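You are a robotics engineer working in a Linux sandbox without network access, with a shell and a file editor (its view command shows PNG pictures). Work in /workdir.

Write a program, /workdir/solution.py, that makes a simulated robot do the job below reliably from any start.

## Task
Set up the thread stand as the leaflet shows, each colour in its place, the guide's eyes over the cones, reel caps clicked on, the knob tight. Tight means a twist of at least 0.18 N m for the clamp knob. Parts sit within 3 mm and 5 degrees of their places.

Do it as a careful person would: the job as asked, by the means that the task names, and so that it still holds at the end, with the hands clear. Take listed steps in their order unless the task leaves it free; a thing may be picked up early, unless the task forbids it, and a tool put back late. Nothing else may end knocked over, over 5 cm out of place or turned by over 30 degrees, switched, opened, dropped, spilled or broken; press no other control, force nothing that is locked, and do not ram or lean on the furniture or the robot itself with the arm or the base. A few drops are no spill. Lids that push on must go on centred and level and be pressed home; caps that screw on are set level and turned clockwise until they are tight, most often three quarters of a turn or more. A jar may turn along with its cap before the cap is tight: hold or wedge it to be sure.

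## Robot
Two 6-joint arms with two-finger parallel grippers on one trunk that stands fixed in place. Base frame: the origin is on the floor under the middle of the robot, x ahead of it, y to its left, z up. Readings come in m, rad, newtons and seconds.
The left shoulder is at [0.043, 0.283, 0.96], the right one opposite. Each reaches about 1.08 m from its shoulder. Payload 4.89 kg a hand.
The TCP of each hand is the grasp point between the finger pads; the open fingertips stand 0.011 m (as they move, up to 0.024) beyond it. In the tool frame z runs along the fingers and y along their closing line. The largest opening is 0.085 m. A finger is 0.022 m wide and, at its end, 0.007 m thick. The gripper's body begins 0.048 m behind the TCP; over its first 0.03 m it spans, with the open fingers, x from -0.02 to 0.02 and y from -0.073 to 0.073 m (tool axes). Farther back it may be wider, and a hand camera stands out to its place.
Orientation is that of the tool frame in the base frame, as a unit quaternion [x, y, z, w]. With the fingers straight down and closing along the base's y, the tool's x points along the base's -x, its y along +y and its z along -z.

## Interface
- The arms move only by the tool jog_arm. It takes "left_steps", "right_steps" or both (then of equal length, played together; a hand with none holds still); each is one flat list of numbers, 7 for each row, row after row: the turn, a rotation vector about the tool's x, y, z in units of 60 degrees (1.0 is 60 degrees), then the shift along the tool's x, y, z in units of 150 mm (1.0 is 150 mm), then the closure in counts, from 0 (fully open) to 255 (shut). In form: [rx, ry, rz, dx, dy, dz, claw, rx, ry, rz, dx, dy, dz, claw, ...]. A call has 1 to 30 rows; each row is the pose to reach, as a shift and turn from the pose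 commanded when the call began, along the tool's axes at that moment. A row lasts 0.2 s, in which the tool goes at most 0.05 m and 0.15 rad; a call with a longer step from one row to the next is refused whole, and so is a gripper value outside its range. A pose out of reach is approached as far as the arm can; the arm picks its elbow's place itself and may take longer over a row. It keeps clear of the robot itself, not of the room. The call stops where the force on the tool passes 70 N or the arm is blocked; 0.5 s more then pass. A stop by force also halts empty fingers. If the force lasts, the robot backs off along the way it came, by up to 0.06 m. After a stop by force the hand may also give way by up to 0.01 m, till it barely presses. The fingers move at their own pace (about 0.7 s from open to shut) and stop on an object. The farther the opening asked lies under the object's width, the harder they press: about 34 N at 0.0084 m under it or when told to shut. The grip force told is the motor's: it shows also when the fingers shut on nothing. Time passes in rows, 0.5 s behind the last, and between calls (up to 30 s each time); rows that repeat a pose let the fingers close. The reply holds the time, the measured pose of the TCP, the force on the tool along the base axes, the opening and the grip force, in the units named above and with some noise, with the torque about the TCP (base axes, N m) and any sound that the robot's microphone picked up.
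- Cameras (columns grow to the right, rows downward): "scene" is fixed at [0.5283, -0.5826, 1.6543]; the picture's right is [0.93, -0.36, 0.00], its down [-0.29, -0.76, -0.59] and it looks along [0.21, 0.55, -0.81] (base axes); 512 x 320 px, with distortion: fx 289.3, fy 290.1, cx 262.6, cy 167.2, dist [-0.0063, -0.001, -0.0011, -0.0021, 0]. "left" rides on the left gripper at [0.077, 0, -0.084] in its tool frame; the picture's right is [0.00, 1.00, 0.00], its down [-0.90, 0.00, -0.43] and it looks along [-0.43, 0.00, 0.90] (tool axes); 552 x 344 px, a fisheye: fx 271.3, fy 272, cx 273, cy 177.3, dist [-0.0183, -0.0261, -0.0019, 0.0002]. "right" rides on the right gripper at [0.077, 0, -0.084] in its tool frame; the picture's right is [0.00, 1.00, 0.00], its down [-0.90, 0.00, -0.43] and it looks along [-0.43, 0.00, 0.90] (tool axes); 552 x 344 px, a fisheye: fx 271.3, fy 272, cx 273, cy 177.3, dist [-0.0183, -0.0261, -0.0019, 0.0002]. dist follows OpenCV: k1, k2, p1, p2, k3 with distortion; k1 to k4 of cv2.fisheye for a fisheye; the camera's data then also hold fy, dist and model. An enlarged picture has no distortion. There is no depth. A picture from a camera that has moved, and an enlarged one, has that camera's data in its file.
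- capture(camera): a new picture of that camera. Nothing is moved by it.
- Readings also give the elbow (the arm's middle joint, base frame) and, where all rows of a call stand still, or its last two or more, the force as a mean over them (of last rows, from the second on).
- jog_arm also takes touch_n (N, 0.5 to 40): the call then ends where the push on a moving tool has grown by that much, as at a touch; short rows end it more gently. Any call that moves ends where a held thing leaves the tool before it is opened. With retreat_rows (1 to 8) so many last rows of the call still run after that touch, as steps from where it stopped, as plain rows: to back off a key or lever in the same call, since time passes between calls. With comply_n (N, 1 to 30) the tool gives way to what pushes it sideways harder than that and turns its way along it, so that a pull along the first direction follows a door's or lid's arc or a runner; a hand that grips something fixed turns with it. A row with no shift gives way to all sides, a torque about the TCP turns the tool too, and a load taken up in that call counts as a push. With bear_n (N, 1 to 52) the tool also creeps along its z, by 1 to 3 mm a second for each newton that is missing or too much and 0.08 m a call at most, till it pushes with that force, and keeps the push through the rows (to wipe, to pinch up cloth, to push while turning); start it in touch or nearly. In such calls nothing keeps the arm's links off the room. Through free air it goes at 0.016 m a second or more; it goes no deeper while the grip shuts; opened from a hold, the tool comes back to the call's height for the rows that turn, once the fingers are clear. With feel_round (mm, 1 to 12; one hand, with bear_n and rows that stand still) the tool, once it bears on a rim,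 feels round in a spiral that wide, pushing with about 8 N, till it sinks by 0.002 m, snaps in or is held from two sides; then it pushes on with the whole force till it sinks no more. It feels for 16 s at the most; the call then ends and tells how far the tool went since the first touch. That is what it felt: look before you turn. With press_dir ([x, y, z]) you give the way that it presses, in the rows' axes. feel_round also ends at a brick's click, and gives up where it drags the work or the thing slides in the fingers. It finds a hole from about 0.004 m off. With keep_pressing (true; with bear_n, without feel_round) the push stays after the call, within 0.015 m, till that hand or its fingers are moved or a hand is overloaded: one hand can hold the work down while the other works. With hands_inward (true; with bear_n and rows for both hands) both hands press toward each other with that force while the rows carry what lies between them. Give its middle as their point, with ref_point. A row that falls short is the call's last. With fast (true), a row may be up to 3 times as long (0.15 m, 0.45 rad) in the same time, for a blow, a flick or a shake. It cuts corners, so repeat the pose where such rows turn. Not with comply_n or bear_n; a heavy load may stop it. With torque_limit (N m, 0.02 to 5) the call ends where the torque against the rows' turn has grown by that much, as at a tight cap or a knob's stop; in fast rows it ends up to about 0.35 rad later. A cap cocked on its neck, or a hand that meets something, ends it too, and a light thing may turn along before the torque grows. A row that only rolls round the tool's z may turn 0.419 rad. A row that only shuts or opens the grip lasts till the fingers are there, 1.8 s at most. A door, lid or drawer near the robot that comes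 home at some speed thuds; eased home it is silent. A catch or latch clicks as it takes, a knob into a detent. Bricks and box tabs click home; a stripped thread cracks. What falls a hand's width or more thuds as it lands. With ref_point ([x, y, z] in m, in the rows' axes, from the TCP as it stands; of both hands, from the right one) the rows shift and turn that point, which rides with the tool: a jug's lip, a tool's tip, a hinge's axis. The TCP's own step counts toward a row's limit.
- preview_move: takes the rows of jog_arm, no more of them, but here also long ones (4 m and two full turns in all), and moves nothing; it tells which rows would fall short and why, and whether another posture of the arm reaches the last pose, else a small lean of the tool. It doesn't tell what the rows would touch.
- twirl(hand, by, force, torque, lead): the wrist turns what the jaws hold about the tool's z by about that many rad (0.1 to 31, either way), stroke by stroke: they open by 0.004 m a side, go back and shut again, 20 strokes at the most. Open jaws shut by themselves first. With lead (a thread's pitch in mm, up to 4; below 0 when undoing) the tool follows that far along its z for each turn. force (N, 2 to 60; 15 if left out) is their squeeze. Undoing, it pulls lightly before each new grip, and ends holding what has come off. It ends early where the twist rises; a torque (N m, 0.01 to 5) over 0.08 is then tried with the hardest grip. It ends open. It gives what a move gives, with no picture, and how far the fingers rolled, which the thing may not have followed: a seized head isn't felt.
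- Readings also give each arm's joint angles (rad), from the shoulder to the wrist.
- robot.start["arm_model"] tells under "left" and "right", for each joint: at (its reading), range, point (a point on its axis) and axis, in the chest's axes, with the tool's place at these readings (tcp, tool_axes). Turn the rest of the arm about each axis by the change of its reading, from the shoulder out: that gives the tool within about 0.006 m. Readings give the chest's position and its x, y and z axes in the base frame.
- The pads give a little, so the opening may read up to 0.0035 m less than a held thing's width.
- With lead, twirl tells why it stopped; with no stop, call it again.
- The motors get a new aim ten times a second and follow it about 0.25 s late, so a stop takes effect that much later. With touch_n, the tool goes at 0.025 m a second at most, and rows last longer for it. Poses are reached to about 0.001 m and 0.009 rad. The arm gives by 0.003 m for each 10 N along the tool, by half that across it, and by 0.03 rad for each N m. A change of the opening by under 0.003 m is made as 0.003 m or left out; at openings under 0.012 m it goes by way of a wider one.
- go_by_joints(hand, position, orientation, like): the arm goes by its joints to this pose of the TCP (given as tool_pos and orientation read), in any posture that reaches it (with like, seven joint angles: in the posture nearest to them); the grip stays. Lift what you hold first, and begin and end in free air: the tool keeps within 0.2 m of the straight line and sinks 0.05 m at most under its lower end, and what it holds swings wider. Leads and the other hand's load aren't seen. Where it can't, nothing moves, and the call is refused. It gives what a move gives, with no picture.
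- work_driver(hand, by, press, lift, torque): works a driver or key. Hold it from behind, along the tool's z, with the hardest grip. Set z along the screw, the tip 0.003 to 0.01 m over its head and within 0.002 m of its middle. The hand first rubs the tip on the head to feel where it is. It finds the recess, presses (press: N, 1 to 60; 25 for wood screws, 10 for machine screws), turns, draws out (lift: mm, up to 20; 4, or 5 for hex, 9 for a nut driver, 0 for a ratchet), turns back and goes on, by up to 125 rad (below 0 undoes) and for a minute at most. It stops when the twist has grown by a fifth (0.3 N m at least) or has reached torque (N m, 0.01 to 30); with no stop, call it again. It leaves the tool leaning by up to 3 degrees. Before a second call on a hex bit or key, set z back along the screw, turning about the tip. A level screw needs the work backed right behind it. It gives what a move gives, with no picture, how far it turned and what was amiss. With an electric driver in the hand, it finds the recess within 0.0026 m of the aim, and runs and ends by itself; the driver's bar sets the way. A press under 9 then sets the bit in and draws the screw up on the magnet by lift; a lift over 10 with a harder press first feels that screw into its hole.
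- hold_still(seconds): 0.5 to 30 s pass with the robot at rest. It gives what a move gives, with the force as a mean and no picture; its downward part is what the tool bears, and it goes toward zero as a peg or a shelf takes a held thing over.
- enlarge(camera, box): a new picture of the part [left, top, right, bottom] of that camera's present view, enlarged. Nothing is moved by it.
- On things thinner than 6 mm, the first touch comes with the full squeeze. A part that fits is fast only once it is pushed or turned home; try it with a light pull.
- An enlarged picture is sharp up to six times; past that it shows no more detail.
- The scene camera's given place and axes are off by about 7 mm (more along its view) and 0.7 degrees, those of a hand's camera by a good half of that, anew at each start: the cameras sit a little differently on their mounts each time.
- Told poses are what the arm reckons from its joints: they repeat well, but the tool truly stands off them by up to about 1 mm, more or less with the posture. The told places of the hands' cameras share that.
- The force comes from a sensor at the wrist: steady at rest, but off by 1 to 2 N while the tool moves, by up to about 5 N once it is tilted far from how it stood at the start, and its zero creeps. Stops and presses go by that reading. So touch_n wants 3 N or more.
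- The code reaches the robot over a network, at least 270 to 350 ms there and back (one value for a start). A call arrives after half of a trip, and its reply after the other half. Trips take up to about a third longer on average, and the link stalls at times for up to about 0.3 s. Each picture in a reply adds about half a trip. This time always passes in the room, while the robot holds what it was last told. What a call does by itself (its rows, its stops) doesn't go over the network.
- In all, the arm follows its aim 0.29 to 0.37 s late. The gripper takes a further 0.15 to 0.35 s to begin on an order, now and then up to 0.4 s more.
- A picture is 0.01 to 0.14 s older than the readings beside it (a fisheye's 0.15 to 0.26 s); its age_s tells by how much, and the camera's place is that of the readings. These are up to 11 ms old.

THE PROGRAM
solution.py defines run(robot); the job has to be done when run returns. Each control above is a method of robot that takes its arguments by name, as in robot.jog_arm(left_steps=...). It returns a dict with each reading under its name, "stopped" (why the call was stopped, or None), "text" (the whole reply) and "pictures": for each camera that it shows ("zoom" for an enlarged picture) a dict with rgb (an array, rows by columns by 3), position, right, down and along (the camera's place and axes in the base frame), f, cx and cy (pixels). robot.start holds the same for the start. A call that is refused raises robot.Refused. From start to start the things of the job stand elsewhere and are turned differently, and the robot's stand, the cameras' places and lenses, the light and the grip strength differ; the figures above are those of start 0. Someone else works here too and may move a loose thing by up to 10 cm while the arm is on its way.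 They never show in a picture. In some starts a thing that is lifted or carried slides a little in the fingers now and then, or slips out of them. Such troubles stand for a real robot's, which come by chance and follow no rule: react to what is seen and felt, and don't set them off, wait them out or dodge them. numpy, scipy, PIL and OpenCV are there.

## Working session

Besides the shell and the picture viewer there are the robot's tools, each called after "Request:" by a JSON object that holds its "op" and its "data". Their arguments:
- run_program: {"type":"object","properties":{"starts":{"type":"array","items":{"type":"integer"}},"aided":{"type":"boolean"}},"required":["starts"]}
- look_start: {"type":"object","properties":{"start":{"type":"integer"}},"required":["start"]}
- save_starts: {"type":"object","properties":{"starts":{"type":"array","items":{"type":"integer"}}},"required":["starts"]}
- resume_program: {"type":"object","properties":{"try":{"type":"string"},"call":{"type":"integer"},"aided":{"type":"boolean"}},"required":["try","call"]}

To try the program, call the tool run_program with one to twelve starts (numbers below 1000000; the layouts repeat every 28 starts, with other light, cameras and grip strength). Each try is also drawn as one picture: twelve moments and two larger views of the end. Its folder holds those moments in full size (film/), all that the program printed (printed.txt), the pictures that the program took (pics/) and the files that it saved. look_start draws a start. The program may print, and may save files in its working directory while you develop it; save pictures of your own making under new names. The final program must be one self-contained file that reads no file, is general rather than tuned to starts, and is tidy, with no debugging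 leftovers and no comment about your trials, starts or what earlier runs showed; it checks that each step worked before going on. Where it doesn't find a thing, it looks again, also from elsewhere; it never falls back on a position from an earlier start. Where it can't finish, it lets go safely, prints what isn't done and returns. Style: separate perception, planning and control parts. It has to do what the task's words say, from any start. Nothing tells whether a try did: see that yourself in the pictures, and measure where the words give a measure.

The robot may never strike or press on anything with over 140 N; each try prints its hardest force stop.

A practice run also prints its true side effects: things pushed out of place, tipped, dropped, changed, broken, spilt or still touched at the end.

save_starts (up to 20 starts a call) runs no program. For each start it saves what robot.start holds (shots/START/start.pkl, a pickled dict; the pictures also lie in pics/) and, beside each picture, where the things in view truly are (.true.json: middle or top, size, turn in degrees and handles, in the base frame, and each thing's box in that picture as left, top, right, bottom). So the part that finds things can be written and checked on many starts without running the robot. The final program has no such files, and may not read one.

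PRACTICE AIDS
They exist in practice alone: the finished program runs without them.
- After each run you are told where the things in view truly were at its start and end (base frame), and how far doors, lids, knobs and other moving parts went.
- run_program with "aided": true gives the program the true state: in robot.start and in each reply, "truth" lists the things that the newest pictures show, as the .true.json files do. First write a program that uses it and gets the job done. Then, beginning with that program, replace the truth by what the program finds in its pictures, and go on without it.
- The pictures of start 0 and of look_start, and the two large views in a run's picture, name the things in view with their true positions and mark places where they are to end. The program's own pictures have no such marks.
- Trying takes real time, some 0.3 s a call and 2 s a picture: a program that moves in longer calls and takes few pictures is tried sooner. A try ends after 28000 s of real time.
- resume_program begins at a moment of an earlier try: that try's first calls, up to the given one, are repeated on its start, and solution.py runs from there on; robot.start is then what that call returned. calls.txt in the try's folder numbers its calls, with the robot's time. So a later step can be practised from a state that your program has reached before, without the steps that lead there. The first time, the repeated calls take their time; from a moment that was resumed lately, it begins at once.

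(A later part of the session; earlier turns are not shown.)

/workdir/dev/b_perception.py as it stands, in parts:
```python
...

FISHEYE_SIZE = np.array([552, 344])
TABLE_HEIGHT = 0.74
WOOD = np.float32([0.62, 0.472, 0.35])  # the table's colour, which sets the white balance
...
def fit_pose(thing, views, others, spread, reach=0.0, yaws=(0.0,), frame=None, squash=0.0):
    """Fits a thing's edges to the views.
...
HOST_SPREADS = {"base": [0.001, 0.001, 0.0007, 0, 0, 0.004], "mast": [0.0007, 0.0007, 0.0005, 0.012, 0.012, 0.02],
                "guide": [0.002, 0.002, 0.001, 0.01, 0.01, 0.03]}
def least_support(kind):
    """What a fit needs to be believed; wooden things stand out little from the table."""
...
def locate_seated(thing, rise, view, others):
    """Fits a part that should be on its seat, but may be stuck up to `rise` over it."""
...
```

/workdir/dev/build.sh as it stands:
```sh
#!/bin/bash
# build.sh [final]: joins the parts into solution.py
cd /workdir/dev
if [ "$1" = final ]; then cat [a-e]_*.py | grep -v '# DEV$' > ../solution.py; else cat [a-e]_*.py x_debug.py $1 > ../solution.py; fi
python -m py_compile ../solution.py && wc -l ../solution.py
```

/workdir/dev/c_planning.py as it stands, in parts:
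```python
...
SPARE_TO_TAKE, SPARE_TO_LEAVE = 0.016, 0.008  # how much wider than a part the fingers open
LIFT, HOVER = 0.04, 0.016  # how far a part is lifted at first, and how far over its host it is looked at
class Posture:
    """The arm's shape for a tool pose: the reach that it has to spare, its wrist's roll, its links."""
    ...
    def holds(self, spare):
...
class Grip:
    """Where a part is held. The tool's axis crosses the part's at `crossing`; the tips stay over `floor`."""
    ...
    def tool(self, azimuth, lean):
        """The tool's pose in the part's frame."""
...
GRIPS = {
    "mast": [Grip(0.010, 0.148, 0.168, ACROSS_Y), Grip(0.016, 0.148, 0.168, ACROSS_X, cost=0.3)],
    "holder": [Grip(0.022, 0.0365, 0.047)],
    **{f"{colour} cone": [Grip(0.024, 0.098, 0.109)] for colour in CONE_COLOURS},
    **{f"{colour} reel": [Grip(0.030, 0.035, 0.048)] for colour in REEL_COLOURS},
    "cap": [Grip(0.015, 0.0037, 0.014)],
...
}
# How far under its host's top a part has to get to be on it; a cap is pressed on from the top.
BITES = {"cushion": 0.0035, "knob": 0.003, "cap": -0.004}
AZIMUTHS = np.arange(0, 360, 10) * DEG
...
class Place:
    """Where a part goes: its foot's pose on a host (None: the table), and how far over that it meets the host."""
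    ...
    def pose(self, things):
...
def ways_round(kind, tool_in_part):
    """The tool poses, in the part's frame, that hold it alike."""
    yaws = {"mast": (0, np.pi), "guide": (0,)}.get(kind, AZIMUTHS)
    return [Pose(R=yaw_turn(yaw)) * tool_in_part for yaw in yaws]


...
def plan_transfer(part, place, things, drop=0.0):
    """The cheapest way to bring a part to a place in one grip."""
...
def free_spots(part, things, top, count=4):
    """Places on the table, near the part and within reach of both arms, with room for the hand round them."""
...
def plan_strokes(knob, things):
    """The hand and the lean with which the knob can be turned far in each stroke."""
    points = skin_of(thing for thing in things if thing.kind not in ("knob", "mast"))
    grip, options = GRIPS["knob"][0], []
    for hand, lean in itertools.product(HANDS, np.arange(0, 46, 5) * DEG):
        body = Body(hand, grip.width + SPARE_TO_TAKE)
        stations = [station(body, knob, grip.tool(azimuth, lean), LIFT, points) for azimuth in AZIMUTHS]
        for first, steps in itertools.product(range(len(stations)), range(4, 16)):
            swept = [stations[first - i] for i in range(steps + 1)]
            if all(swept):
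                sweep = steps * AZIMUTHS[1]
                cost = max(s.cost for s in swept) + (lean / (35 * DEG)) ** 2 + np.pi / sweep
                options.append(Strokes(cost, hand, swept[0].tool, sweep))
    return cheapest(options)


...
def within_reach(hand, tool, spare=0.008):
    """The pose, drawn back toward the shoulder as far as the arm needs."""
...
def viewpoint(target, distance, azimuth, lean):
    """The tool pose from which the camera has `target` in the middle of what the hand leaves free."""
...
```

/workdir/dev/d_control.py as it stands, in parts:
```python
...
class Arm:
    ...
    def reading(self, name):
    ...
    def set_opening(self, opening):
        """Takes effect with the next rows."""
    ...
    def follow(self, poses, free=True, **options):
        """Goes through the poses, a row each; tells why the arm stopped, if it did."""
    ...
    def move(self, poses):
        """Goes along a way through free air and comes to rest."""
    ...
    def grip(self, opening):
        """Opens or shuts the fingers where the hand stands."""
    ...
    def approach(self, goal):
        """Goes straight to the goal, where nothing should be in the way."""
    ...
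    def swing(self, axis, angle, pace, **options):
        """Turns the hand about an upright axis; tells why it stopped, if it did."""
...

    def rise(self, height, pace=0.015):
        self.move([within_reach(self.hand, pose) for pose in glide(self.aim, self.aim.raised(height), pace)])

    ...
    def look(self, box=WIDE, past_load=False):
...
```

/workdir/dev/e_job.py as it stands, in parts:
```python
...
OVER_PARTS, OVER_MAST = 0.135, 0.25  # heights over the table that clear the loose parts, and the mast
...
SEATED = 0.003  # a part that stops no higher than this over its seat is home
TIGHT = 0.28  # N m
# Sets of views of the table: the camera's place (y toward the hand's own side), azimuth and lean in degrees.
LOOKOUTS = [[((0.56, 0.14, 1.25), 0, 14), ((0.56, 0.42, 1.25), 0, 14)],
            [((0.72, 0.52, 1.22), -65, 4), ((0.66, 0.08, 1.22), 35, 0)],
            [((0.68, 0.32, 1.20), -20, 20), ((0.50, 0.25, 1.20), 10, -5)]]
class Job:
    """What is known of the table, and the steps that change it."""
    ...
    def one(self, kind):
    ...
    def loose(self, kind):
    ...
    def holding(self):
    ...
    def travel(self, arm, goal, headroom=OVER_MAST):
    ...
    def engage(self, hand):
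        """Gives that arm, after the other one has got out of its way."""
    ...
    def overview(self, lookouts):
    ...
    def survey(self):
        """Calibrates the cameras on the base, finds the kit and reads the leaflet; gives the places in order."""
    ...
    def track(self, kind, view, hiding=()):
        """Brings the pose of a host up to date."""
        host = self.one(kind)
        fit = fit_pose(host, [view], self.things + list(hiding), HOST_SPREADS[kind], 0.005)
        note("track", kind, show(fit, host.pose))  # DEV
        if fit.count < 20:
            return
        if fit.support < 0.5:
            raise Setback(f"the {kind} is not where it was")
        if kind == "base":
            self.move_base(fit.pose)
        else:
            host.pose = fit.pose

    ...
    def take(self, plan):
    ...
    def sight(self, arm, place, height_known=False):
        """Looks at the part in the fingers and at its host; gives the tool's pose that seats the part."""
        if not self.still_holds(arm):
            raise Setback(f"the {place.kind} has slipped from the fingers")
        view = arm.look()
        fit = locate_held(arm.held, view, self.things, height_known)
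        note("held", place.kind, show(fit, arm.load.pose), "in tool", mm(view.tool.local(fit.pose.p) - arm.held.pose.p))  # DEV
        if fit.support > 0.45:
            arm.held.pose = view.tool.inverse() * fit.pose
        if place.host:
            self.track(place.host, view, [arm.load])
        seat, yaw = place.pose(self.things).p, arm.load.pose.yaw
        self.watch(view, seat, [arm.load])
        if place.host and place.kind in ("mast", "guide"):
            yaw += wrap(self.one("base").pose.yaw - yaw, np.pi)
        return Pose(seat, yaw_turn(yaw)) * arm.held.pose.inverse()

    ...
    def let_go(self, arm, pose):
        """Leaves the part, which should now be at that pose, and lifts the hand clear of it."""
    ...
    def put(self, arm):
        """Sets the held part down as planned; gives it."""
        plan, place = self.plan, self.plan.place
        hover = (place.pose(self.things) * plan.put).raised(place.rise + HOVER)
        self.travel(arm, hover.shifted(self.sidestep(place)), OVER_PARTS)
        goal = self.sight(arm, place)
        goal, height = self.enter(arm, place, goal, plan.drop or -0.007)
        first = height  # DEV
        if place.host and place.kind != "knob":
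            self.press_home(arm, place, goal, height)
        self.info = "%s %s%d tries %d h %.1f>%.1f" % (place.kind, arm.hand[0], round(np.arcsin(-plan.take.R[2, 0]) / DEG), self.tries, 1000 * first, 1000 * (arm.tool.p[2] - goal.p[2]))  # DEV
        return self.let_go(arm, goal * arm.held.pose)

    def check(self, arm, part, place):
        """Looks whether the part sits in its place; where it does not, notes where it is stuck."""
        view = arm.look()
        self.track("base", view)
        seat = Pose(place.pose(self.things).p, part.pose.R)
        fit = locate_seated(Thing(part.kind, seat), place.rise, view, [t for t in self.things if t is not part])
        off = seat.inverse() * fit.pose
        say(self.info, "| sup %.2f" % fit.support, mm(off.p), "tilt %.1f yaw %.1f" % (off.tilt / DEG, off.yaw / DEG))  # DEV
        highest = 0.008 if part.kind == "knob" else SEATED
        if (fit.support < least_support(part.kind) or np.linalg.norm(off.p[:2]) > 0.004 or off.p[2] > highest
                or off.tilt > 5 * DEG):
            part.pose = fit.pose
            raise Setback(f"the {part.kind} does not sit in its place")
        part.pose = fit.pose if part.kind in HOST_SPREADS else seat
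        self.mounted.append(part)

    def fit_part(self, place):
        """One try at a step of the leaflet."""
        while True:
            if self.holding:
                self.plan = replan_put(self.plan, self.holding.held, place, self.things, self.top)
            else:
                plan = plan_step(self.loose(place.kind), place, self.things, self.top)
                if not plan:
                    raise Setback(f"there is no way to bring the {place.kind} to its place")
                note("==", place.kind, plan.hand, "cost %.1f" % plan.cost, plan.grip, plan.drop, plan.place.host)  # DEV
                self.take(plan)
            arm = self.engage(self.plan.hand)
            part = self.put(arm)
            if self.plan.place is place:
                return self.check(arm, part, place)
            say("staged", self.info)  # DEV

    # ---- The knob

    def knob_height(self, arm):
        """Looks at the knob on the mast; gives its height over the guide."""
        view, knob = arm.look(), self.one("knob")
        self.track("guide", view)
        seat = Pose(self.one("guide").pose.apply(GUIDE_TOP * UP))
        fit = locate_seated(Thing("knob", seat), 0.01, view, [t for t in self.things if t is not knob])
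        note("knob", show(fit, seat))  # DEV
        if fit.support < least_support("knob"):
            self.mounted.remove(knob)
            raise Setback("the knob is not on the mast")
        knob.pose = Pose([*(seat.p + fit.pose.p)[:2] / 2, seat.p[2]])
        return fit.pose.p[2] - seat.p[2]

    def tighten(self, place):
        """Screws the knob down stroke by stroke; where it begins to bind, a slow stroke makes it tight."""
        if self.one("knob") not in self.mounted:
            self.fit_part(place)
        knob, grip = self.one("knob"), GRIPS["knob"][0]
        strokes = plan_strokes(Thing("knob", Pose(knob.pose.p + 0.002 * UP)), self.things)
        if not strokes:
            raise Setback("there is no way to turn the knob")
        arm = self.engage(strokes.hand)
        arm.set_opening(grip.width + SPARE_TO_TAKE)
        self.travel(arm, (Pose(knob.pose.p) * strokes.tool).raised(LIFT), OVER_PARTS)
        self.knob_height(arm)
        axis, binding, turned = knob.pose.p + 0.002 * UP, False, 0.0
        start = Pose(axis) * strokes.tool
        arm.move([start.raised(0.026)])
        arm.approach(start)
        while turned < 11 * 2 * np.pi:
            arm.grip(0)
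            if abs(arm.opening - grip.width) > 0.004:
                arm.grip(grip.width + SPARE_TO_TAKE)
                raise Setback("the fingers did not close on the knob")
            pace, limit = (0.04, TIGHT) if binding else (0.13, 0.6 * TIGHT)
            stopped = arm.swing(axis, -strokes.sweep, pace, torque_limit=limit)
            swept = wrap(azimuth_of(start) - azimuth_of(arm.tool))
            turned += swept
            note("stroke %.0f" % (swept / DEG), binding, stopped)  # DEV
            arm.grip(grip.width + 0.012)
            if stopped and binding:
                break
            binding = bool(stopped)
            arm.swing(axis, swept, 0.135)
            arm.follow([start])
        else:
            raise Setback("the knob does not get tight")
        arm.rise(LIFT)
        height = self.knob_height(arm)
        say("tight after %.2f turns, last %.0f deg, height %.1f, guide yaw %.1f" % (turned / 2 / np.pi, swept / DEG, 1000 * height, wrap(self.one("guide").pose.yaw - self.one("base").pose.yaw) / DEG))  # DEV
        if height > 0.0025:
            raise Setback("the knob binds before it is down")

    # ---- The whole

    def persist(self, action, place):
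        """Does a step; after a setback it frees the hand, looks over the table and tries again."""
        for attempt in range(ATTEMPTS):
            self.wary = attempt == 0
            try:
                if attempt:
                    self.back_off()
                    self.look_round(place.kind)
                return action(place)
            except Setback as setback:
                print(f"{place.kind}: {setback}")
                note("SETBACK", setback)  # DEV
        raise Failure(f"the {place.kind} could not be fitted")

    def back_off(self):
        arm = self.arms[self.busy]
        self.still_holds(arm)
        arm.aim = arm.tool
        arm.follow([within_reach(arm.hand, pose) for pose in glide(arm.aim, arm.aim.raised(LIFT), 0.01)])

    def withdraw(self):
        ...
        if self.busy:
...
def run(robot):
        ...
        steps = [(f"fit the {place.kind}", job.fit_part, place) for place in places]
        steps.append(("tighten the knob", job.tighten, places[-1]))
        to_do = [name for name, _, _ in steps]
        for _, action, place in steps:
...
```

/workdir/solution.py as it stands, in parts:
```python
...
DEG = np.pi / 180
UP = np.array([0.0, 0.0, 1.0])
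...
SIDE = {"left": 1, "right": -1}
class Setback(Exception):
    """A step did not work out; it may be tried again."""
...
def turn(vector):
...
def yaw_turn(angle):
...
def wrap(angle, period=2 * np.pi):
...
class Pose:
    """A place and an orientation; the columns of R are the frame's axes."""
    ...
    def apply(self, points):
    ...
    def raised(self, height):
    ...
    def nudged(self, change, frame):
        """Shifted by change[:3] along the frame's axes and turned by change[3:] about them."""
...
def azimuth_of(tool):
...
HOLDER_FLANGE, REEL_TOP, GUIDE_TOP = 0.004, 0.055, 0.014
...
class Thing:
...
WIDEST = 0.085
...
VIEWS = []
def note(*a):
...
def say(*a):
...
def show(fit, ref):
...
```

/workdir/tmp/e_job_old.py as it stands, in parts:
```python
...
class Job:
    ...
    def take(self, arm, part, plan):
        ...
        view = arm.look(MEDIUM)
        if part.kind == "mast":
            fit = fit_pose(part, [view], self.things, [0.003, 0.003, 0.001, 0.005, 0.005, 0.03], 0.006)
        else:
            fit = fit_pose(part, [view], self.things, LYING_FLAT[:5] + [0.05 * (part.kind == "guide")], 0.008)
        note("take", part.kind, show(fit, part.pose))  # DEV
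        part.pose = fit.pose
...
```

```bash
cd /workdir && for r in 29 32 37; do grep -B9 -A2 "^stroke .* True" runs/015_start$r/log.txt | grep "jog\|stroke" | sed 's/stopped in row/row/; s/the commanded.*one//; s/ p \[[^]]*\]//' | cut -c1-200; echo; done; sed -n 1,3p runs/015_start37/calls.txt; tail -12 runs/015_start37/calls.txt | cut -c1-200
```

```text
  jog left 1 {}  t 792.8 off [ 0.1307 -0.0911 -0.2433] F [-0.4 -0.4  0.7] M [ 0.   -0.08  0.  ] open 0.0403 []
  jog left 1 {}  t 794.5 off [ 0.1111 -0.0774 -0.1068] F [-0.3 -0.5  0.7] M [ 0.01 -0.08  0.01] open 0.0281 []
  jog left 21 {'torque_limit': 0.168} row 12 (left hand): the torque grew by the amount asked;  t 798.2 off [-4.4968 -2.0798 -0.2068] F [-0.2 -0.1  0.5] M [0.02 0.03 0.03] open 0.0281 []
stroke 78 False row 12 (left hand): the torque grew by the amount asked; 
  jog left 1 {}  t 799.7 off [-0.   0.1 -0. ] F [ 0.1 -0.3  0.2] M [0.03 0.02 0.03] open 0.0403 []
  jog left 11 {}  t 802.9 off [-0.1083 -0.1081 -0.8   ] F [-0.3 -0.2  0.3] M [-0.01 -0.05 -0.01] open 0.0403 []
  jog left 1 {}  t 804.0 off [-0.0693 -0.2911 -0.6433] F [-0.7 -0.1  0. ] M [ 0.   -0.12 -0.02] open 0.0403 []
  jog left 1 {}  t 805.6 off [-0.0589 -0.2474 -0.5468] F [-0.5 -0.1  0.3] M [-0.01 -0.09 -0.01] open 0.0275 []
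  jog left 28 {'torque_limit': 0.28} row 5 (left hand): the torque grew by the amount asked;  t 807.8 off [ 0.7249 -3.5931 -0.2468] F [-0.9 -0.6  1. ] M [ 0.03 -0.12  0.09] open 0.0275 []
stroke 8 True row 5 (left hand): the torque grew by the amount asked; 
  jog left 1 {}  t 809.3 off [ 0.   0.  -0.1] F [-1.  -0.4  0.7] M [ 0.   -0.14 -0.01] open 0.0403 []
  jog left 4 {}  t 811.0 off [ 0.1  0.  -0.3] F [-1.1 -0.2  0.4] M [-0.02 -0.15 -0.02] open 0.0403 []

  jog left 1 {}  t 859.7 off [ 0.2963 -0.1391  0.1821] F [-0.7 -0.3 -1.3] M [ 0.08 -0.16 -0.02] open 0.0277 []
  jog left 13 {'torque_limit': 0.168} row 8 (left hand): the torque grew by the amount asked;  t 863.4 off [-6.0941 -6.8661  0.2821] F [-0.9 -1.2 -0.8] M [ 0.1  -0.12  0.1 ] open 0.0277 []
stroke 45 False row 8 (left hand): the torque grew by the amount asked; 
  jog left 1 {}  t 865.1 off [0.1 0.1 0.1] F [-1.  -0.9 -0.6] M [ 0.06 -0.14  0.09] open 0.0406 []
  jog left 6 {}  t 867.3 off [0.0275 0.1087 0.3   ] F [-0.3 -0.8 -1.5] M [ 0.12 -0.15  0.01] open 0.0406 []
  jog left 1 {}  t 868.5 off [ 0.3486  0.3363 -0.7858] F [-0.6 -0.9 -1.8] M [ 0.14 -0.2   0.03] open 0.0406 []
  jog left 1 {}  t 870.1 off [ 0.2963  0.3859 -0.6679] F [-0.5 -0.9 -1.8] M [ 0.11 -0.19  0.03] open 0.0277 []
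  jog left 28 {'torque_limit': 0.28}  t 877.7 off [ 0.2604  0.0506 -0.3679] F [-1.8 -1.6  0.6] M [-0.07 -0.03  0.15] open 0.0277 []
  jog left 12 {'torque_limit': 0.28}  t 881.1 off [-0.2691  0.4339  0.4321] F [-1.2 -1.6  1.5] M [-0.01  0.03  0.1 ] open 0.0277 []
stroke 89 True None
  jog left 1 {}  t 883.7 off [-0.0691  0.4339  0.1321] F [-0.6 -0.4  1. ] M [ 0.13 -0.04  0.05] open 0.0406 []
  jog left 12 {}  t 887.1 off [ 0.3342 -0.2209  0.2321] F [-1.  -0.2 -1.6] M [ 0.04 -0.22 -0.05] open 0.0406 []
  jog left 1 {}  t 1108.8 off [0.0486 0.2363 0.0142] F [-0.9 -0.8 -1.7] M [ 0.14 -0.22  0.01] open 0.0406 []
  jog left 1 {}  t 1110.4 off [0.0413 0.2009 0.1121] F [-0.9 -0.8 -1.8] M [ 0.14 -0.23  0.01] open 0.0277 []
  jog left 13 {'torque_limit': 0.168} row 11 (left hand): the torque grew by the amount asked;  t 1114.0 off [-4.6541 -3.2111 -0.0879] F [-1.5 -1.2  1.1] M [-0.01 -0.08  0.09] open 0.0277 []
stroke 62 False row 11 (left hand): the torque grew by the amount asked; 
  jog left 1 {}  t 1115.9 off [0.3 0.3 0. ] F [-1.1 -0.6 -0.2] M [ 0.05 -0.12  0.1 ] open 0.0406 []
  jog left 8 {}  t 1118.5 off [0.2401 0.3358 0.    ] F [-0.5 -0.5 -2. ] M [ 0.13 -0.24  0.  ] open 0.0406 []
  jog left 1 {}  t 1119.8 off [ 0.2486 -0.1637 -0.1858] F [-0.8 -0.8 -1.7] M [ 0.15 -0.21  0.01] open 0.0406 []
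  jog left 1 {}  t 1121.4 off [ 0.2113 -0.1391 -0.1579] F [-0.5 -0.7 -1.9] M [ 0.14 -0.21  0.01] open 0.0281 []
  jog left 28 {'torque_limit': 0.28} row 8 (left hand): the torque grew by the amount asked;  t 1125.0 off [-2.766  -8.2287  0.0421] F [-0.5 -1.1 -1.8] M [ 0.12 -0.24  0.09] open 0.0281 []
stroke 14 True row 8 (left hand): the torque grew by the amount asked; 
  jog left 1 {}  t 1126.8 off [-0.1  0.   0. ] F [-1.1 -0.5 -1.5] M [ 0.09 -0.22  0.03] open 0.0406 []
  jog left 4 {}  t 1128.7 off [ 0.3 -0.1  0. ] F [-1.3 -0.9 -1.7] M [ 0.12 -0.28  0.04] open 0.0406 []

  jog right 1 {}  t 1037.8 off [-0.1154  0.1967 -0.3845] F [-0.1 -0.2 -0.8] M [ 0.01 -0.05  0.01] open 0.0403 []
  jog right 1 {}  t 1039.3 off [-0.0981  0.1672 -0.3269] F [ 0.  -0.1 -0.6] M [ 0.01 -0.04  0.02] open 0.0281 []
  jog right 21 {'torque_limit': 0.168} row 13 (right hand): the torque grew by the amount asked; the commanded pose is now the measured on t 1043.0 off [ 0.0549 -0.1864 -0.4269] F [ 0.   0.1 -0.5] M [
stroke 84 False row 13 (right hand): the torque grew by the amount asked; 
  jog right 1 {}  t 1044.5 off [-0.2  0.2  0. ] F [-0.2  0.2 -0.9] M [-0.02 -0.04  0.02] open 0.0403 []
  jog right 11 {}  t 1047.7 off [-0.2268  0.1354  0.    ] F [-0.2  0.7 -0.4] M [-0.12 -0.05 -0.01] open 0.0403 []
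  jog right 1 {}  t 1048.8 off [-0.0154  0.0967 -0.4845] F [-0.3  0.8 -0.7] M [-0.14 -0.05 -0.01] open 0.0403 []
  jog right 1 {}  t 1050.3 off [-0.0131  0.0822 -0.3119] F [-0.1  1.  -0.3] M [-0.16 -0.03 -0.02] open 0.0271 []
  jog right 28 {'torque_limit': 0.28} row 4 (right hand): the torque grew by the amount asked;  t 1052.1 off [-0.2273  0.3882 -0.3119] F [ 0.5  1.2 -0.5] M [-0.19  0.08  0.08] open 0.0271 []
stroke 6 True row 4 (right hand): the torque grew by the amount asked; 
  jog right 1 {}  t 1053.7 off [-0.2 -0.1  0.1] F [ 0.6  1.2 -0.7] M [-0.17  0.07  0.03] open 0.0403 []
  jog right 4 {}  t 1055.4 off [ 0.   0.1 -0.2] F [ 0.2  0.3 -0.9] M [-0.06  0.01 -0.01] open 0.0403 []

1 2.8 s jog_arm
2 3.1 s enlarge
3 6.6 s jog_arm
456 1037.8 s jog_arm
457 1039.3 s jog_arm
458 1043.0 s jog_arm
459 1044.5 s jog_arm
460 1047.7 s jog_arm
461 1048.8 s jog_arm
462 1050.3 s jog_arm
463 1052.1 s jog_arm
464 1053.7 s jog_arm
465 1055.4 s jog_arm
466 1055.7 s enlarge
467 1060.8 s jog_arm
```

```bash
cd /workdir && cat tmp/truth.py; ls shots/0 shots/0/pics 2>/dev/null; head -c 900 $(ls shots/0/pics/*scene*true.json shots/0/*scene*true.json 2>/dev/null | head -1); cat dev/x_exp2.py | head -50
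```

```text
import json,numpy as np
def truth(s):
    T={}
    for c in ['scene','left','right']:
        for t in json.load(open(f'/workdir/shots/{s}/pics/000_{c}.true.json'))['things']:
            T[(t['name'],tuple(t['centre']))]=t
    return list(T.values())
shots/0:
pics
start.pkl

shots/0/pics:
000_left.json
000_left.png
000_left.true.json
000_right.json
000_right.png
000_right.true.json
000_scene.json
000_scene.png
000_scene.true.json
{"time_s": 0.0, "things": [{"name": "thread stand base", "centre": [0.8, 0.034, 0.782], "size": [0.28, 0.156, 0.084], "yaw": -86.0, "tilt": 0, "foot_top_z": [0.74, 0.824], "box": [240, 131, 304, 197]}, {"name": "cone holder", "centre": [0.802, 0.322, 0.765], "size": [0.056, 0.056, 0.05], "yaw": -60.0, "tilt": 0, "foot_top_z": [0.74, 0.79], "box": [241, 104, 253, 118]}, {"name": "cone holder", "centre": [0.643, 0.265, 0.765], "size": [0.056, 0.056, 0.05], "yaw": -168.0, "tilt": 0, "foot_top_z": [0.74, 0.79], "box": [209, 122, 222, 137]}, {"name": "cone holder", "centre": [0.682, 0.366, 0.765], "size": [0.056, 0.056, 0.05], "yaw": -71.0, "tilt": 0, "foot_top_z": [0.74, 0.79], "box": [211, 104, 225, 118]}, {"name": "red overlock cone", "centre": [0.836, 0.478, 0.796], "size": [0.058, 0.058, 0.112], "yaw": 150.0, "tilt": 0, "foot_top_z": [0.74, 0.852], "box": [236, 68, 249, 94]}, {"name": "ydef run(robot):
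    job = Job(robot); job.survey(); self = job
    steps = assembly_steps(("red", "yellow", "blue"), ("green", "purple"))
    job.carry_out(steps[0]); job.carry_out(steps[-2])
    step = steps[-1]
    base = self.one("base"); part = self.one("knob"); goal = Thing(step.kind, base.pose * Pose(step.seat))
    global LEANS
    near = goal.pose.p[0] < 0.75
    LEANS = [0.0] if near else [35 * DEG, 40 * DEG]
    plan = plan_transfer(part, goal, (0.04, 0.03), self.things); arm = self.engage(plan.hand)
    self.take(arm, part, plan)
    seat = goal.pose; rise = step.entry - step.seat[2]
    ok = [a for a in np.arange(-120, 121, 5) * DEG if Posture(arm.hand, (seat.shifted(0) if 0 else Pose(seat.p)) * plan.grip.tool(a, plan.lean)).holds(0.02)]
    hi, lo = min(max(ok), 80 * DEG), max(min(ok), -80 * DEG); mid = (hi + lo) / 2; hi = min(hi, mid + 45 * DEG); lo = max(lo, mid - 45 * DEG)
    say("lean", plan.lean / DEG, "span", hi / DEG, lo / DEG)
    self.travel(arm, (Pose(seat.p) * plan.grip.tool(hi, plan.lean)).raised(rise + 0.012), OVER_PARTS)
    view = arm.look()
    fit = locate_held(arm.held, view, self.things); say("held", show(fit, view.tool * arm.held.pose))
    guide = self.one("guide")
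    fit = fit_pose(guide, [view], self.things + [Thing("knob", fit.pose)], [0.002, 0.002, 0.001, 0.01, 0.01, 0.03], 0.004); say("guide", show(fit, guide.pose)); guide.pose = fit.pose
    seat = Pose(guide.pose.apply([0, 0, 0.014]), yaw_turn((arm.tool * arm.held.pose).yaw))
    goal = seat * arm.held.pose.inverse()
    arm.move([goal.raised(rise + 0.004)])
    def state(tag):
        F, M = arm.reading("contact_force"), arm.reading("moment")
        say(tag, "foot", mm((arm.tool * arm.held.pose).p - seat.p), "az %.0f" % (azimuth_of(arm.tool) / DEG), "F", F, "Mz %.2f" % (M[2] + np.cross(arm.tool.p - seat.p, F)[2]), "open %.4f" % arm.opening, (arm.reply["stopped"] or "")[:70], [l for l in arm.reply["text"].split("\n") if "heard" in l])
    arm.feel_to(goal, 5.0, 0.002); state("touch")
    if near:
        for i in range(4):
            arm.reply = robot.twirl(hand=arm.hand, by=12.0, force=20.0, torque=0.25, lead=1.0); arm.aim = arm.tool; state("twirl")
            say([l for l in arm.reply["text"].split("\n") if not l.startswith(("left_", "right_", "chest", "t:"))])
            if "twist" in arm.reply["text"] or arm.reply["stopped"]: break
    else:
        axis = Pose(seat.p); span = hi - lo
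        for i in range(16):
            start = arm.aim
            rows = [start.nudged([0, 0, -0.001 * span * k / 12 / (2 * np.pi), 0, 0, -span * k / 12], axis) for k in range(1, 13)]
            stopped = arm.follow(rows, free=False, torque_limit=0.25); state("stroke %d" % i)
            if stopped: break
            arm.grip(0.04); start = arm.aim
            arm.follow([start.nudged([0, 0, 0, 0, 0, span * k / 12], axis) for k in range(1, 13)], free=False)
            arm.grip(0)
        arm.grip(0.04)
    arm.aim = arm.tool; arm.set_opening(0.05); arm.follow([arm.aim]); arm.move([within_reach(arm.hand, arm.aim.raised(0.03))]); arm.held = None
    view = arm.look(MEDIUM)
    fit = fit_pose(Thing("knob", seat), [view], self.things, [0.0005, 0.0005, 0.006, 0, 0, 0], 0.0); say("knob", show(fit, seat))
```

```bash
cd /workdir && python - <<'E'
import re
def sub(f,a,b,n=1):
    s=open(f).read(); assert s.count(a)>=1,(f,a); open(f,'w').write(s.replace(a,b,n))
D='dev/d_control.py'; J='dev/e_job.py'
sub(D,'''    def rise(self, height''','''    def twist(self, axis):
        """The torque on the tool about an upright axis."""
        return self.reading("moment")[2] + np.cross(self.tool.p - axis, self.reading("contact_force"))[2]

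    def wrench(self, axis, angle, torque):
        """Shuts the fingers and turns by `angle` at most, in steps; tells whether `torque` was met at rest."""
        self.follow([self.aim] * 3, free=False)
        unloaded, way, left = self.twist(axis), np.sign(angle), abs(angle)
        self.grip(0)
        while True:
            met = way * (unloaded - self.twist(axis))
            note("wrench left %.1f met %.3f az %.1f" % (left / DEG, met, azimuth_of(self.tool) / DEG))  # DEV
            if met >= torque or left <= 0:
                return met >= torque
            step = min((2.0 if met < 0.04 else 0.8) * DEG, left)
            self.follow([self.aim.nudged([0, 0, 0, 0, 0, way * step], Pose(axis))] * 3, free=False)
            left -= step

    def rise(self, height''')
s=open(J).read()
a=s.index('    # ---- The knob'); b=s.index('    # ---- The whole')
s=s[:a]+'''    # ---- The knob

    def inspect_knob(self, arm):
        """Looks at the top of the mast; gives the knob's height over the guide and the guide's turn on the base."""
        view, knob = arm.look(), self.one("knob")
        self.track("base", view)
        self.track("guide", view)
        seat = Pose(self.one("guide").pose.apply(GUIDE_TOP * UP))
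        fit = locate_seated(Thing("knob", seat), 0.01, view, [t for t in self.things if t is not knob])
        note("knob", show(fit, seat))  # DEV
        if fit.support < least_support("knob"):
            self.mounted.remove(knob)
            raise Setback("the knob is not on the mast")
        knob.pose = Pose([*(seat.p + fit.pose.p)[:2] / 2, seat.p[2]])
        return fit.pose.p[2] - seat.p[2], wrap(self.one("guide").pose.yaw - self.one("base").pose.yaw)

    def go_to_knob(self, place):
        """Brings the open hand over the knob; gives the arm and the strokes that it can make there."""
        if self.one("knob") not in self.mounted:
            self.fit_part(place)
        strokes = plan_strokes(self.one("knob"), self.things)
        if not strokes:
            raise Setback("there is no way to turn the knob")
        arm = self.engage(strokes.hand)
        arm.set_opening(KNOB_GRIP.width + SPARE_TO_TAKE)
        self.travel(arm, (Pose(self.one("knob").pose.p) * strokes.tool).raised(LIFT), OVER_PARTS)
        return arm, strokes

    def straddle_knob(self, arm, strokes):
        """Lowers the open fingers round the knob; gives its axis and the tool's pose."""
        axis = self.one("knob").pose.p
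        start = Pose(axis) * strokes.tool
        arm.move([start.raised(0.026)])
        arm.approach(start)
        return axis, start

    def tighten(self, place):
        """Screws the knob down stroke by stroke; once it binds, it is wrenched tight."""
        arm, strokes = self.go_to_knob(place)
        binding = self.inspect_knob(arm)[0] < 0.0015
        axis, start = self.straddle_knob(arm, strokes)
        turned = 0.0
        while not (binding and arm.wrench(axis, -20 * DEG, TIGHT)):
            if not binding:
                arm.grip(0)
            if abs(arm.opening - KNOB_GRIP.width) > 0.004 or turned > MOST_TURNS * 2 * np.pi:
                arm.grip(KNOB_GRIP.width + SPARE_TO_TAKE)
                raise Setback("the knob does not get tight")
            binding = not binding and bool(arm.swing(axis, -strokes.sweep, 0.13, torque_limit=0.6 * TIGHT))
            swept = wrap(azimuth_of(start) - azimuth_of(arm.tool))
            turned += swept
            note("stroke %.0f" % (swept / DEG), binding)  # DEV
            arm.grip(KNOB_GRIP.width + 0.012)
            arm.swing(axis, swept, 0.135)
            arm.follow([start])
        say("tight after %.2f turns" % (turned / 2 / np.pi))  # DEV
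        arm.grip(KNOB_GRIP.width + SPARE_TO_TAKE)
        arm.rise(LIFT)

    def straighten(self, place):
        """Tightening turns the guide as far as the mast has play; the mast is turned back, with little torque."""
        arm, strokes = self.go_to_knob(place)
        for _ in range(4):
            height, askew = self.inspect_knob(arm)
            say("knob height %.1f, guide askew %.1f" % (1000 * height, askew / DEG))  # DEV
            if height > 0.003:
                raise Setback("the knob is not down on the guide")
            if abs(askew) < 1.5 * DEG:
                return
            axis, start = self.straddle_knob(arm, strokes)
            arm.wrench(axis, -askew, 0.25 * TIGHT)
            arm.grip(KNOB_GRIP.width + SPARE_TO_TAKE)
            arm.move([start.raised(LIFT)])
        if abs(self.inspect_knob(arm)[1]) > 4 * DEG:
            raise Setback("the guide stands askew")

'''+s[b:]
open(J,'w').write(s)
sub(J,'''TIGHT = 0.28  # N m
''','''TIGHT = 0.28  # N m
MOST_TURNS = 11
''')
sub(J,'''        steps.append(("tighten the knob", job.tighten, places[-1]))
''','''        steps += [("tighten the knob", job.tighten, places[-1]), ("straighten the guide", job.straighten, places[-1])]
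''')
sub(J,'''        fit = fit_pose(host, [view], self.things + list(hiding), HOST_SPREADS[kind], 0.005)
''','''        yaws = np.arange(-7, 8) * DEG if kind == "guide" else (0.0,)
        fit = fit_pose(host, [view], self.things + list(hiding), HOST_SPREADS[kind], 0.005, yaws)
''')
sub(J,'''        if place.host and place.kind in ("mast", "guide"):
            yaw += wrap(self.one("base").pose.yaw - yaw, np.pi)
''','''        if place.host and place.kind in PERIODS:
            yaw += wrap(self.one("base").pose.yaw - yaw, PERIODS[place.kind])
''')
sub(J,'''        highest = 0.008 if part.kind == "knob" else SEATED
''','''        highest = 0.01 if part.kind in ("knob", "mast") else SEATED + 0.002 * felt_home
''')
sub(J,'''    def check(self, arm, part, place):''','''    def check(self, arm, part, place, felt_home):''')
sub(J,'''        part.pose = fit.pose if part.kind in HOST_SPREADS else seat
''','''        if part.kind == "mast":
            part.pose = Pose(seat.p, fit.pose.R @ yaw_turn(np.pi * round(place.pose(self.things).R[:, 0] @ part.pose.R[:, 0] < 0)))
        else:
            part.pose = fit.pose if part.kind == "guide" else seat
''')
sub(J,'''        """Sets the held part down as planned; gives it."""''','''        """Sets the held part down as planned; gives it, and whether it was felt to reach its seat."""''')
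sub(J,'''        return self.let_go(arm, goal * arm.held.pose)
''','''        felt_home = arm.tool.p[2] - goal.p[2] < SEATED
        return self.let_go(arm, goal * arm.held.pose), felt_home
''')
sub(J,'''            part = self.put(arm)
''','''            part, felt_home = self.put(arm)
''')
sub(J,'return self.check(arm, part, place)','return self.check(arm, part, place, felt_home)')
C='dev/c_planning.py'
sub(C,'''# How far under its host's top''','''KNOB_GRIP = Grip(0.028, 0.012, 0.023)  # while it is screwed down, from its seat
PERIODS = {"mast": np.pi, "guide": 2 * np.pi}  # the turn after which a part that is not round is the same again
# How far under its host's top''')
sub(C,'''"knob": 0.003, "cap"''','''"knob": 0.002, "cap"''')
sub(C,'''    yaws = {"mast": (0, np.pi), "guide": (0,)}.get(kind, AZIMUTHS)
''','''    yaws = np.arange(0, 6, PERIODS[kind]) if kind in PERIODS else AZIMUTHS
''')
sub(C,'''    grip, options = GRIPS["knob"][0], []
''','''    knob, grip, options = Thing("knob", Pose(knob.pose.p)), KNOB_GRIP, []
''')
sub(J,'''        if part.kind == "mast":
            part.pose = Pose(seat.p, fit.pose.R @ yaw_turn(np.pi * round(place.pose(self.things).R[:, 0] @ part.pose.R[:, 0] < 0)))
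        else:
            part.pose = fit.pose if part.kind == "guide" else seat
''','''        part.pose = fit.pose if part.kind == "guide" else place.pose(self.things)
''')
sub('dev/b_perception.py','FISHEYE_SIZE = np.array([552, 344])\n','')
E
cat > dev/x_exp3.py <<'E'


def run(robot):
    """drops parts in order to see how they lie"""
    job = Job(robot); job.survey(); self = job; job.wary = False
    rng = np.random.default_rng(int(1e4 * abs(job.one("base").pose.p[0])))
    truths = []
    def tell(tag):
        r = robot.capture(camera="scene")
        T = r.get("truth") or []
        if isinstance(T, dict): T = T.get("things", T)
        truths.append((tag, len(VIEWS), T)); pickle.dump(truths, open("truths.pkl", "wb"))
        return T
    tell("start")
    for kind in ["knob", "cap", "cushion", "holder", "cap", "green reel", "red cone", "guide", "mast"]:
        try:
            part = [t for t in job.loose(kind) if not getattr(t, "dropped", 0)][0]
            far = [t for t in job.things if t is not part]
            plan = None
            for spot in free_spots(Thing("red cone", part.pose), job.things if kind == "mast" else far, job.top, 6):
                plan = plan_transfer(part, Place(kind, None, Pose(spot.seat.p, yaw_turn(part.pose.yaw))), job.things)
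                if plan: break
            job.take(plan); arm = job.holding
            h = rng.uniform(0.06, 0.16)
            goal = (plan.place.seat * plan.put).raised(h)
            job.travel(arm, goal, OVER_PARTS)
            lean = rng.choice([-1, 1]) * rng.uniform(25, 45) * DEG
            g2 = goal * Pose(R=turn([0, lean, 0]))
            if not Posture(arm.hand, g2).holds(0.01): g2 = goal * Pose(R=turn([0, -lean, 0]))
            arm.move([g2]); arm.look()
            arm.grip(WIDEST); arm.held = None; arm.follow([arm.aim] * 8)
            note("dropped", kind, h, lean / DEG, goal.p)
            arm.rise(0.05)
            T = tell(kind)
        except (Setback, AttributeError, IndexError) as e:
            say(kind, e); job.back_off()
            if job.holding: job.holding.grip(WIDEST); job.holding.held = None
    for lookouts in LOOKOUTS:
        job.overview(lookouts); tell("overview")
    T = tell("end")
    for t in T:
        if t.get("tilt", 0) < 8 or t["centre"][2] < 0.7: continue
        c = np.array(t["centre"]); hand = "left" if c[1] > 0 else "right"
        arm = job.engage(hand)
        for az, d in ((0, 0.24), (SIDE[hand] * -70, 0.24), (SIDE[hand] * 30, 0.19)):
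            try:
                job.travel(arm, within_reach(hand, viewpoint(c, d, az * DEG, 10 * DEG)), OVER_PARTS)
                arm.look(); note("close", t["name"], len(VIEWS) - 1)
            except Setback as e:
                note(e)
    tell("last")
E
dev/build.sh x_exp3.py && python tmp/undefined.py solution.py
```

```text
1953 ../solution.py
undefined []
unused ['run', 'run']
```

Request:
{"op": "run_program", "data": {"starts": [0,2,7], "aided": true}}

```text
start 0: the program ran to its end; ended at 472 s after 225 calls; force stops 0; side effects: none; picture: runs/016_start0/film.png
truly, at the start (base frame, m): thread stand base middle [0.8, 0.034, 0.782], turned -86.0 degrees; cone holder middle [0.802, 0.322, 0.765], turned -60.0 degrees; cone holder middle [0.643, 0.265, 0.765], turned -168.0 degrees; cone holder middle [0.682, 0.366, 0.765], turned -71.0 degrees; red overlock cone middle [0.836, 0.478, 0.796], turned 150.0 degrees; yellow overlock cone middle [0.711, 0.474, 0.796], turned -37.0 degrees; blue overlock cone middle [0.968, 0.331, 0.796], turned 147.0 degrees; green cotton reel middle [0.892, -0.436, 0.767], turned 107.0 degrees; purple cotton reel middle [0.861, -0.333, 0.767], turned 36.0 degrees; pin cushion middle [0.712, -0.306, 0.758], turned -17.0 degrees; guide mast middle [0.848, -0.189, 0.849], turned -104.0 degrees; thread guide middle [0.645, 0.037, 0.747], turned -86.0 degrees; reel cap middle [0.699, -0.418, 0.748], turned 113.0 degrees; reel cap middle [0.851, -0.277, 0.748], turned 162.0 degrees; clamp knob middle [0.944, -0.088, 0.752], turned -18.0 degrees
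truly, at the end (base frame, m): thread stand base middle [0.8, 0.034, 0.782], turned -86.0 degrees; cone holder middle [0.802, 0.322, 0.765], turned -60.0 degrees; cone holder middle [0.672, -0.134, 0.765], turned 180.0 degrees; cone holder middle [0.682, 0.366, 0.765], turned -71.0 degrees; red overlock cone middle [0.695, -0.216, 0.765], turned 3.0 degrees; yellow overlock cone middle [0.711, 0.474, 0.796], turned -37.0 degrees; blue overlock cone middle [0.968, 0.331, 0.796], turned 147.0 degrees; green cotton reel middle [0.764, -0.43, 0.755], turned 121.0 degrees; purple cotton reel middle [0.861, -0.333, 0.767], turned 36.0 degrees; pin cushion middle [0.79, -0.163, 0.76], turned -63.0 degrees; guide mast middle [0.625, -0.188, 0.746], turned 169.0 degrees; thread guide middle [0.633, -0.008, 0.745], turned -105.0 degrees; reel cap middle [0.582, -0.163, 0.748], turned -77.0 degrees; reel cap middle [0.749, -0.177, 0.75], turned 156.0 degrees; clamp knob middle [0.695, -0.013, 0.753], turned 108.0 degrees; mast block middle [0.848, -0.189, 0.756], turned -104.0 degrees
calibrated 0.90 [0.7994 0.0328 0.7398] -86.2 [ 3.7  5.3 -4.8 -0.7  4.7 -7. ] [-0.4 -0.6  4.2 -2.8 -6.7  4.9]

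start 2: the program ran to its end; ended at 473 s after 213 calls; force stops 0; side effects: stand cone0 on the floor; stand cap0 on the floor; picture: runs/016_start2/film.png
truly, at the start (base frame, m): thread stand base middle [0.763, 0.014, 0.782], turned 89.0 degrees; cone holder middle [0.705, 0.211, 0.765], turned -135.0 degrees; cone holder middle [0.905, 0.229, 0.765], turned -68.0 degrees; cone holder middle [0.696, 0.352, 0.765], turned 123.0 degrees; red overlock cone middle [0.838, 0.442, 0.796], turned 156.0 degrees; yellow overlock cone middle [0.962, 0.052, 0.796], turned 18.0 degrees; blue overlock cone middle [1.008, 0.245, 0.796], turned 133.0 degrees; green cotton reel middle [0.912, -0.094, 0.767], turned -107.0 degrees; purple cotton reel middle [0.959, -0.18, 0.767], turned -93.0 degrees; pin cushion middle [0.949, -0.435, 0.758], turned 96.0 degrees; guide mast middle [0.867, -0.276, 0.849], turned -100.0 degrees; thread guide middle [0.612, -0.034, 0.747], turned 94.0 degrees; reel cap middle [0.888, -0.405, 0.748], turned 154.0 degrees; reel cap middle [0.787, -0.214, 0.748], turned -114.0 degrees; clamp knob middle [0.741, -0.313, 0.752], turned 16.0 degrees; mast block middle [0.867, -0.276, 0.756], turned -100.0 degrees
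truly, at the end (base frame, m): thread stand base middle [0.763, 0.014, 0.782], turned 89.0 degrees; cone holder middle [0.705, 0.211, 0.765], turned -135.0 degrees; cone holder middle [0.651, 0.173, 0.759], turned -81.0 degrees; cone holder middle [0.696, 0.352, 0.765], turned 123.0 degrees; red overlock cone middle [0.384, 0.177, 0.025], turned 81.0 degrees; yellow overlock cone middle [0.962, 0.052, 0.796], turned 18.0 degrees; blue overlock cone middle [1.008, 0.245, 0.796], turned 133.0 degrees; green cotton reel middle [0.637, -0.166, 0.755], turned 66.0 degrees; purple cotton reel middle [0.959, -0.18, 0.767], turned -93.0 degrees; pin cushion middle [0.579, -0.23, 0.76], turned 102.0 degrees; guide mast middle [0.674, -0.114, 0.746], turned 13.0 degrees; thread guide middle [0.662, -0.199, 0.745], turned 143.0 degrees; reel cap middle [0.33, -0.088, 0.008], turned 177.0 degrees; reel cap middle [0.58, -0.28, 0.748], turned 57.0 degrees; clamp knob middle [0.727, -0.21, 0.752], turned 166.0 degrees; mast block middle [0.867, -0.276, 0.756], turned -100.0 degrees
calibrated 0.93 [0.7617 0.0143 0.7391] 89.0 [ 1.4 -0.5 11.1 -2.4  5.1 -5.9] [-6.9  1.7  3.1 -5.8  0.3 -1.6]

start 7: the program ran to its end; ended at 423 s after 189 calls; force stops 0; side effects: stand cap0 on the floor; stand knob on the floor; picture: runs/016_start7/film.png
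truly, at the start (base frame, m): thread stand base middle [0.798, 0.05, 0.782], turned -87.0 degrees; cone holder middle [0.697, 0.295, 0.765], turned 79.0 degrees; cone holder middle [0.866, 0.457, 0.765], turned 133.0 degrees; cone holder middle [0.674, 0.401, 0.765], turned -107.0 degrees; red overlock cone middle [1.031, 0.382, 0.796], turned -123.0 degrees; yellow overlock cone middle [0.784, 0.333, 0.796], turned -157.0 degrees; blue overlock cone middle [0.957, -0.004, 0.796], turned -13.0 degrees; green cotton reel middle [0.824, -0.346, 0.767], turned 122.0 degrees; purple cotton reel middle [0.604, -0.226, 0.767], turned 41.0 degrees; pin cushion middle [0.955, -0.284, 0.758], turned 137.0 degrees; guide mast middle [0.787, -0.154, 0.849], turned -96.0 degrees; thread guide middle [0.652, -0.076, 0.747], turned 87.0 degrees; reel cap middle [0.767, -0.326, 0.748], turned -178.0 degrees; reel cap middle [0.668, -0.336, 0.748], turned 8.0 degrees; clamp knob middle [0.866, -0.219, 0.752], turned -109.0 degrees; mast block middle [0.787, -0.154, 0.756], turned -96.0 degrees
truly, at the end (base frame, m): thread stand base middle [0.798, 0.05, 0.782], turned -87.0 degrees; cone holder middle [0.68, 0.046, 0.765], turned 121.0 degrees; cone holder middle [0.866, 0.457, 0.765], turned 133.0 degrees; cone holder middle [0.674, 0.401, 0.765], turned -107.0 degrees; red overlock cone middle [0.61, 0.141, 0.765], turned -27.0 degrees; yellow overlock cone middle [0.784, 0.333, 0.796], turned -157.0 degrees; blue overlock cone middle [0.957, -0.004, 0.796], turned -13.0 degrees; green cotton reel middle [0.753, -0.395, 0.767], turned 118.0 degrees; purple cotton reel middle [0.606, -0.225, 0.767], turned 41.0 degrees; pin cushion middle [0.714, 0.33, 0.76], turned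 41.0 degrees; guide mast middle [0.705, -0.107, 0.748], turned -86.0 degrees; thread guide middle [0.657, -0.147, 0.747], turned 98.0 degrees; reel cap middle [0.507, -0.048, 0.008], turned -100.0 degrees; reel cap middle [0.698, 0.123, 0.748], turned 50.0 degrees; mast block middle [0.787, -0.154, 0.756], turned -96.0 degrees; thread stand leaflet middle [1.134, -0.073, 0.873], turned -95.0 degrees
calibrated 0.91 [0.7971 0.049  0.7397] -86.6 [ 2.1  5.8  2.2  1.7  7.3 -1.4] [ 2.4 -0.9 -6.8  7.8 -8.6 -1.3]
green reel the green reel is not where it was
```

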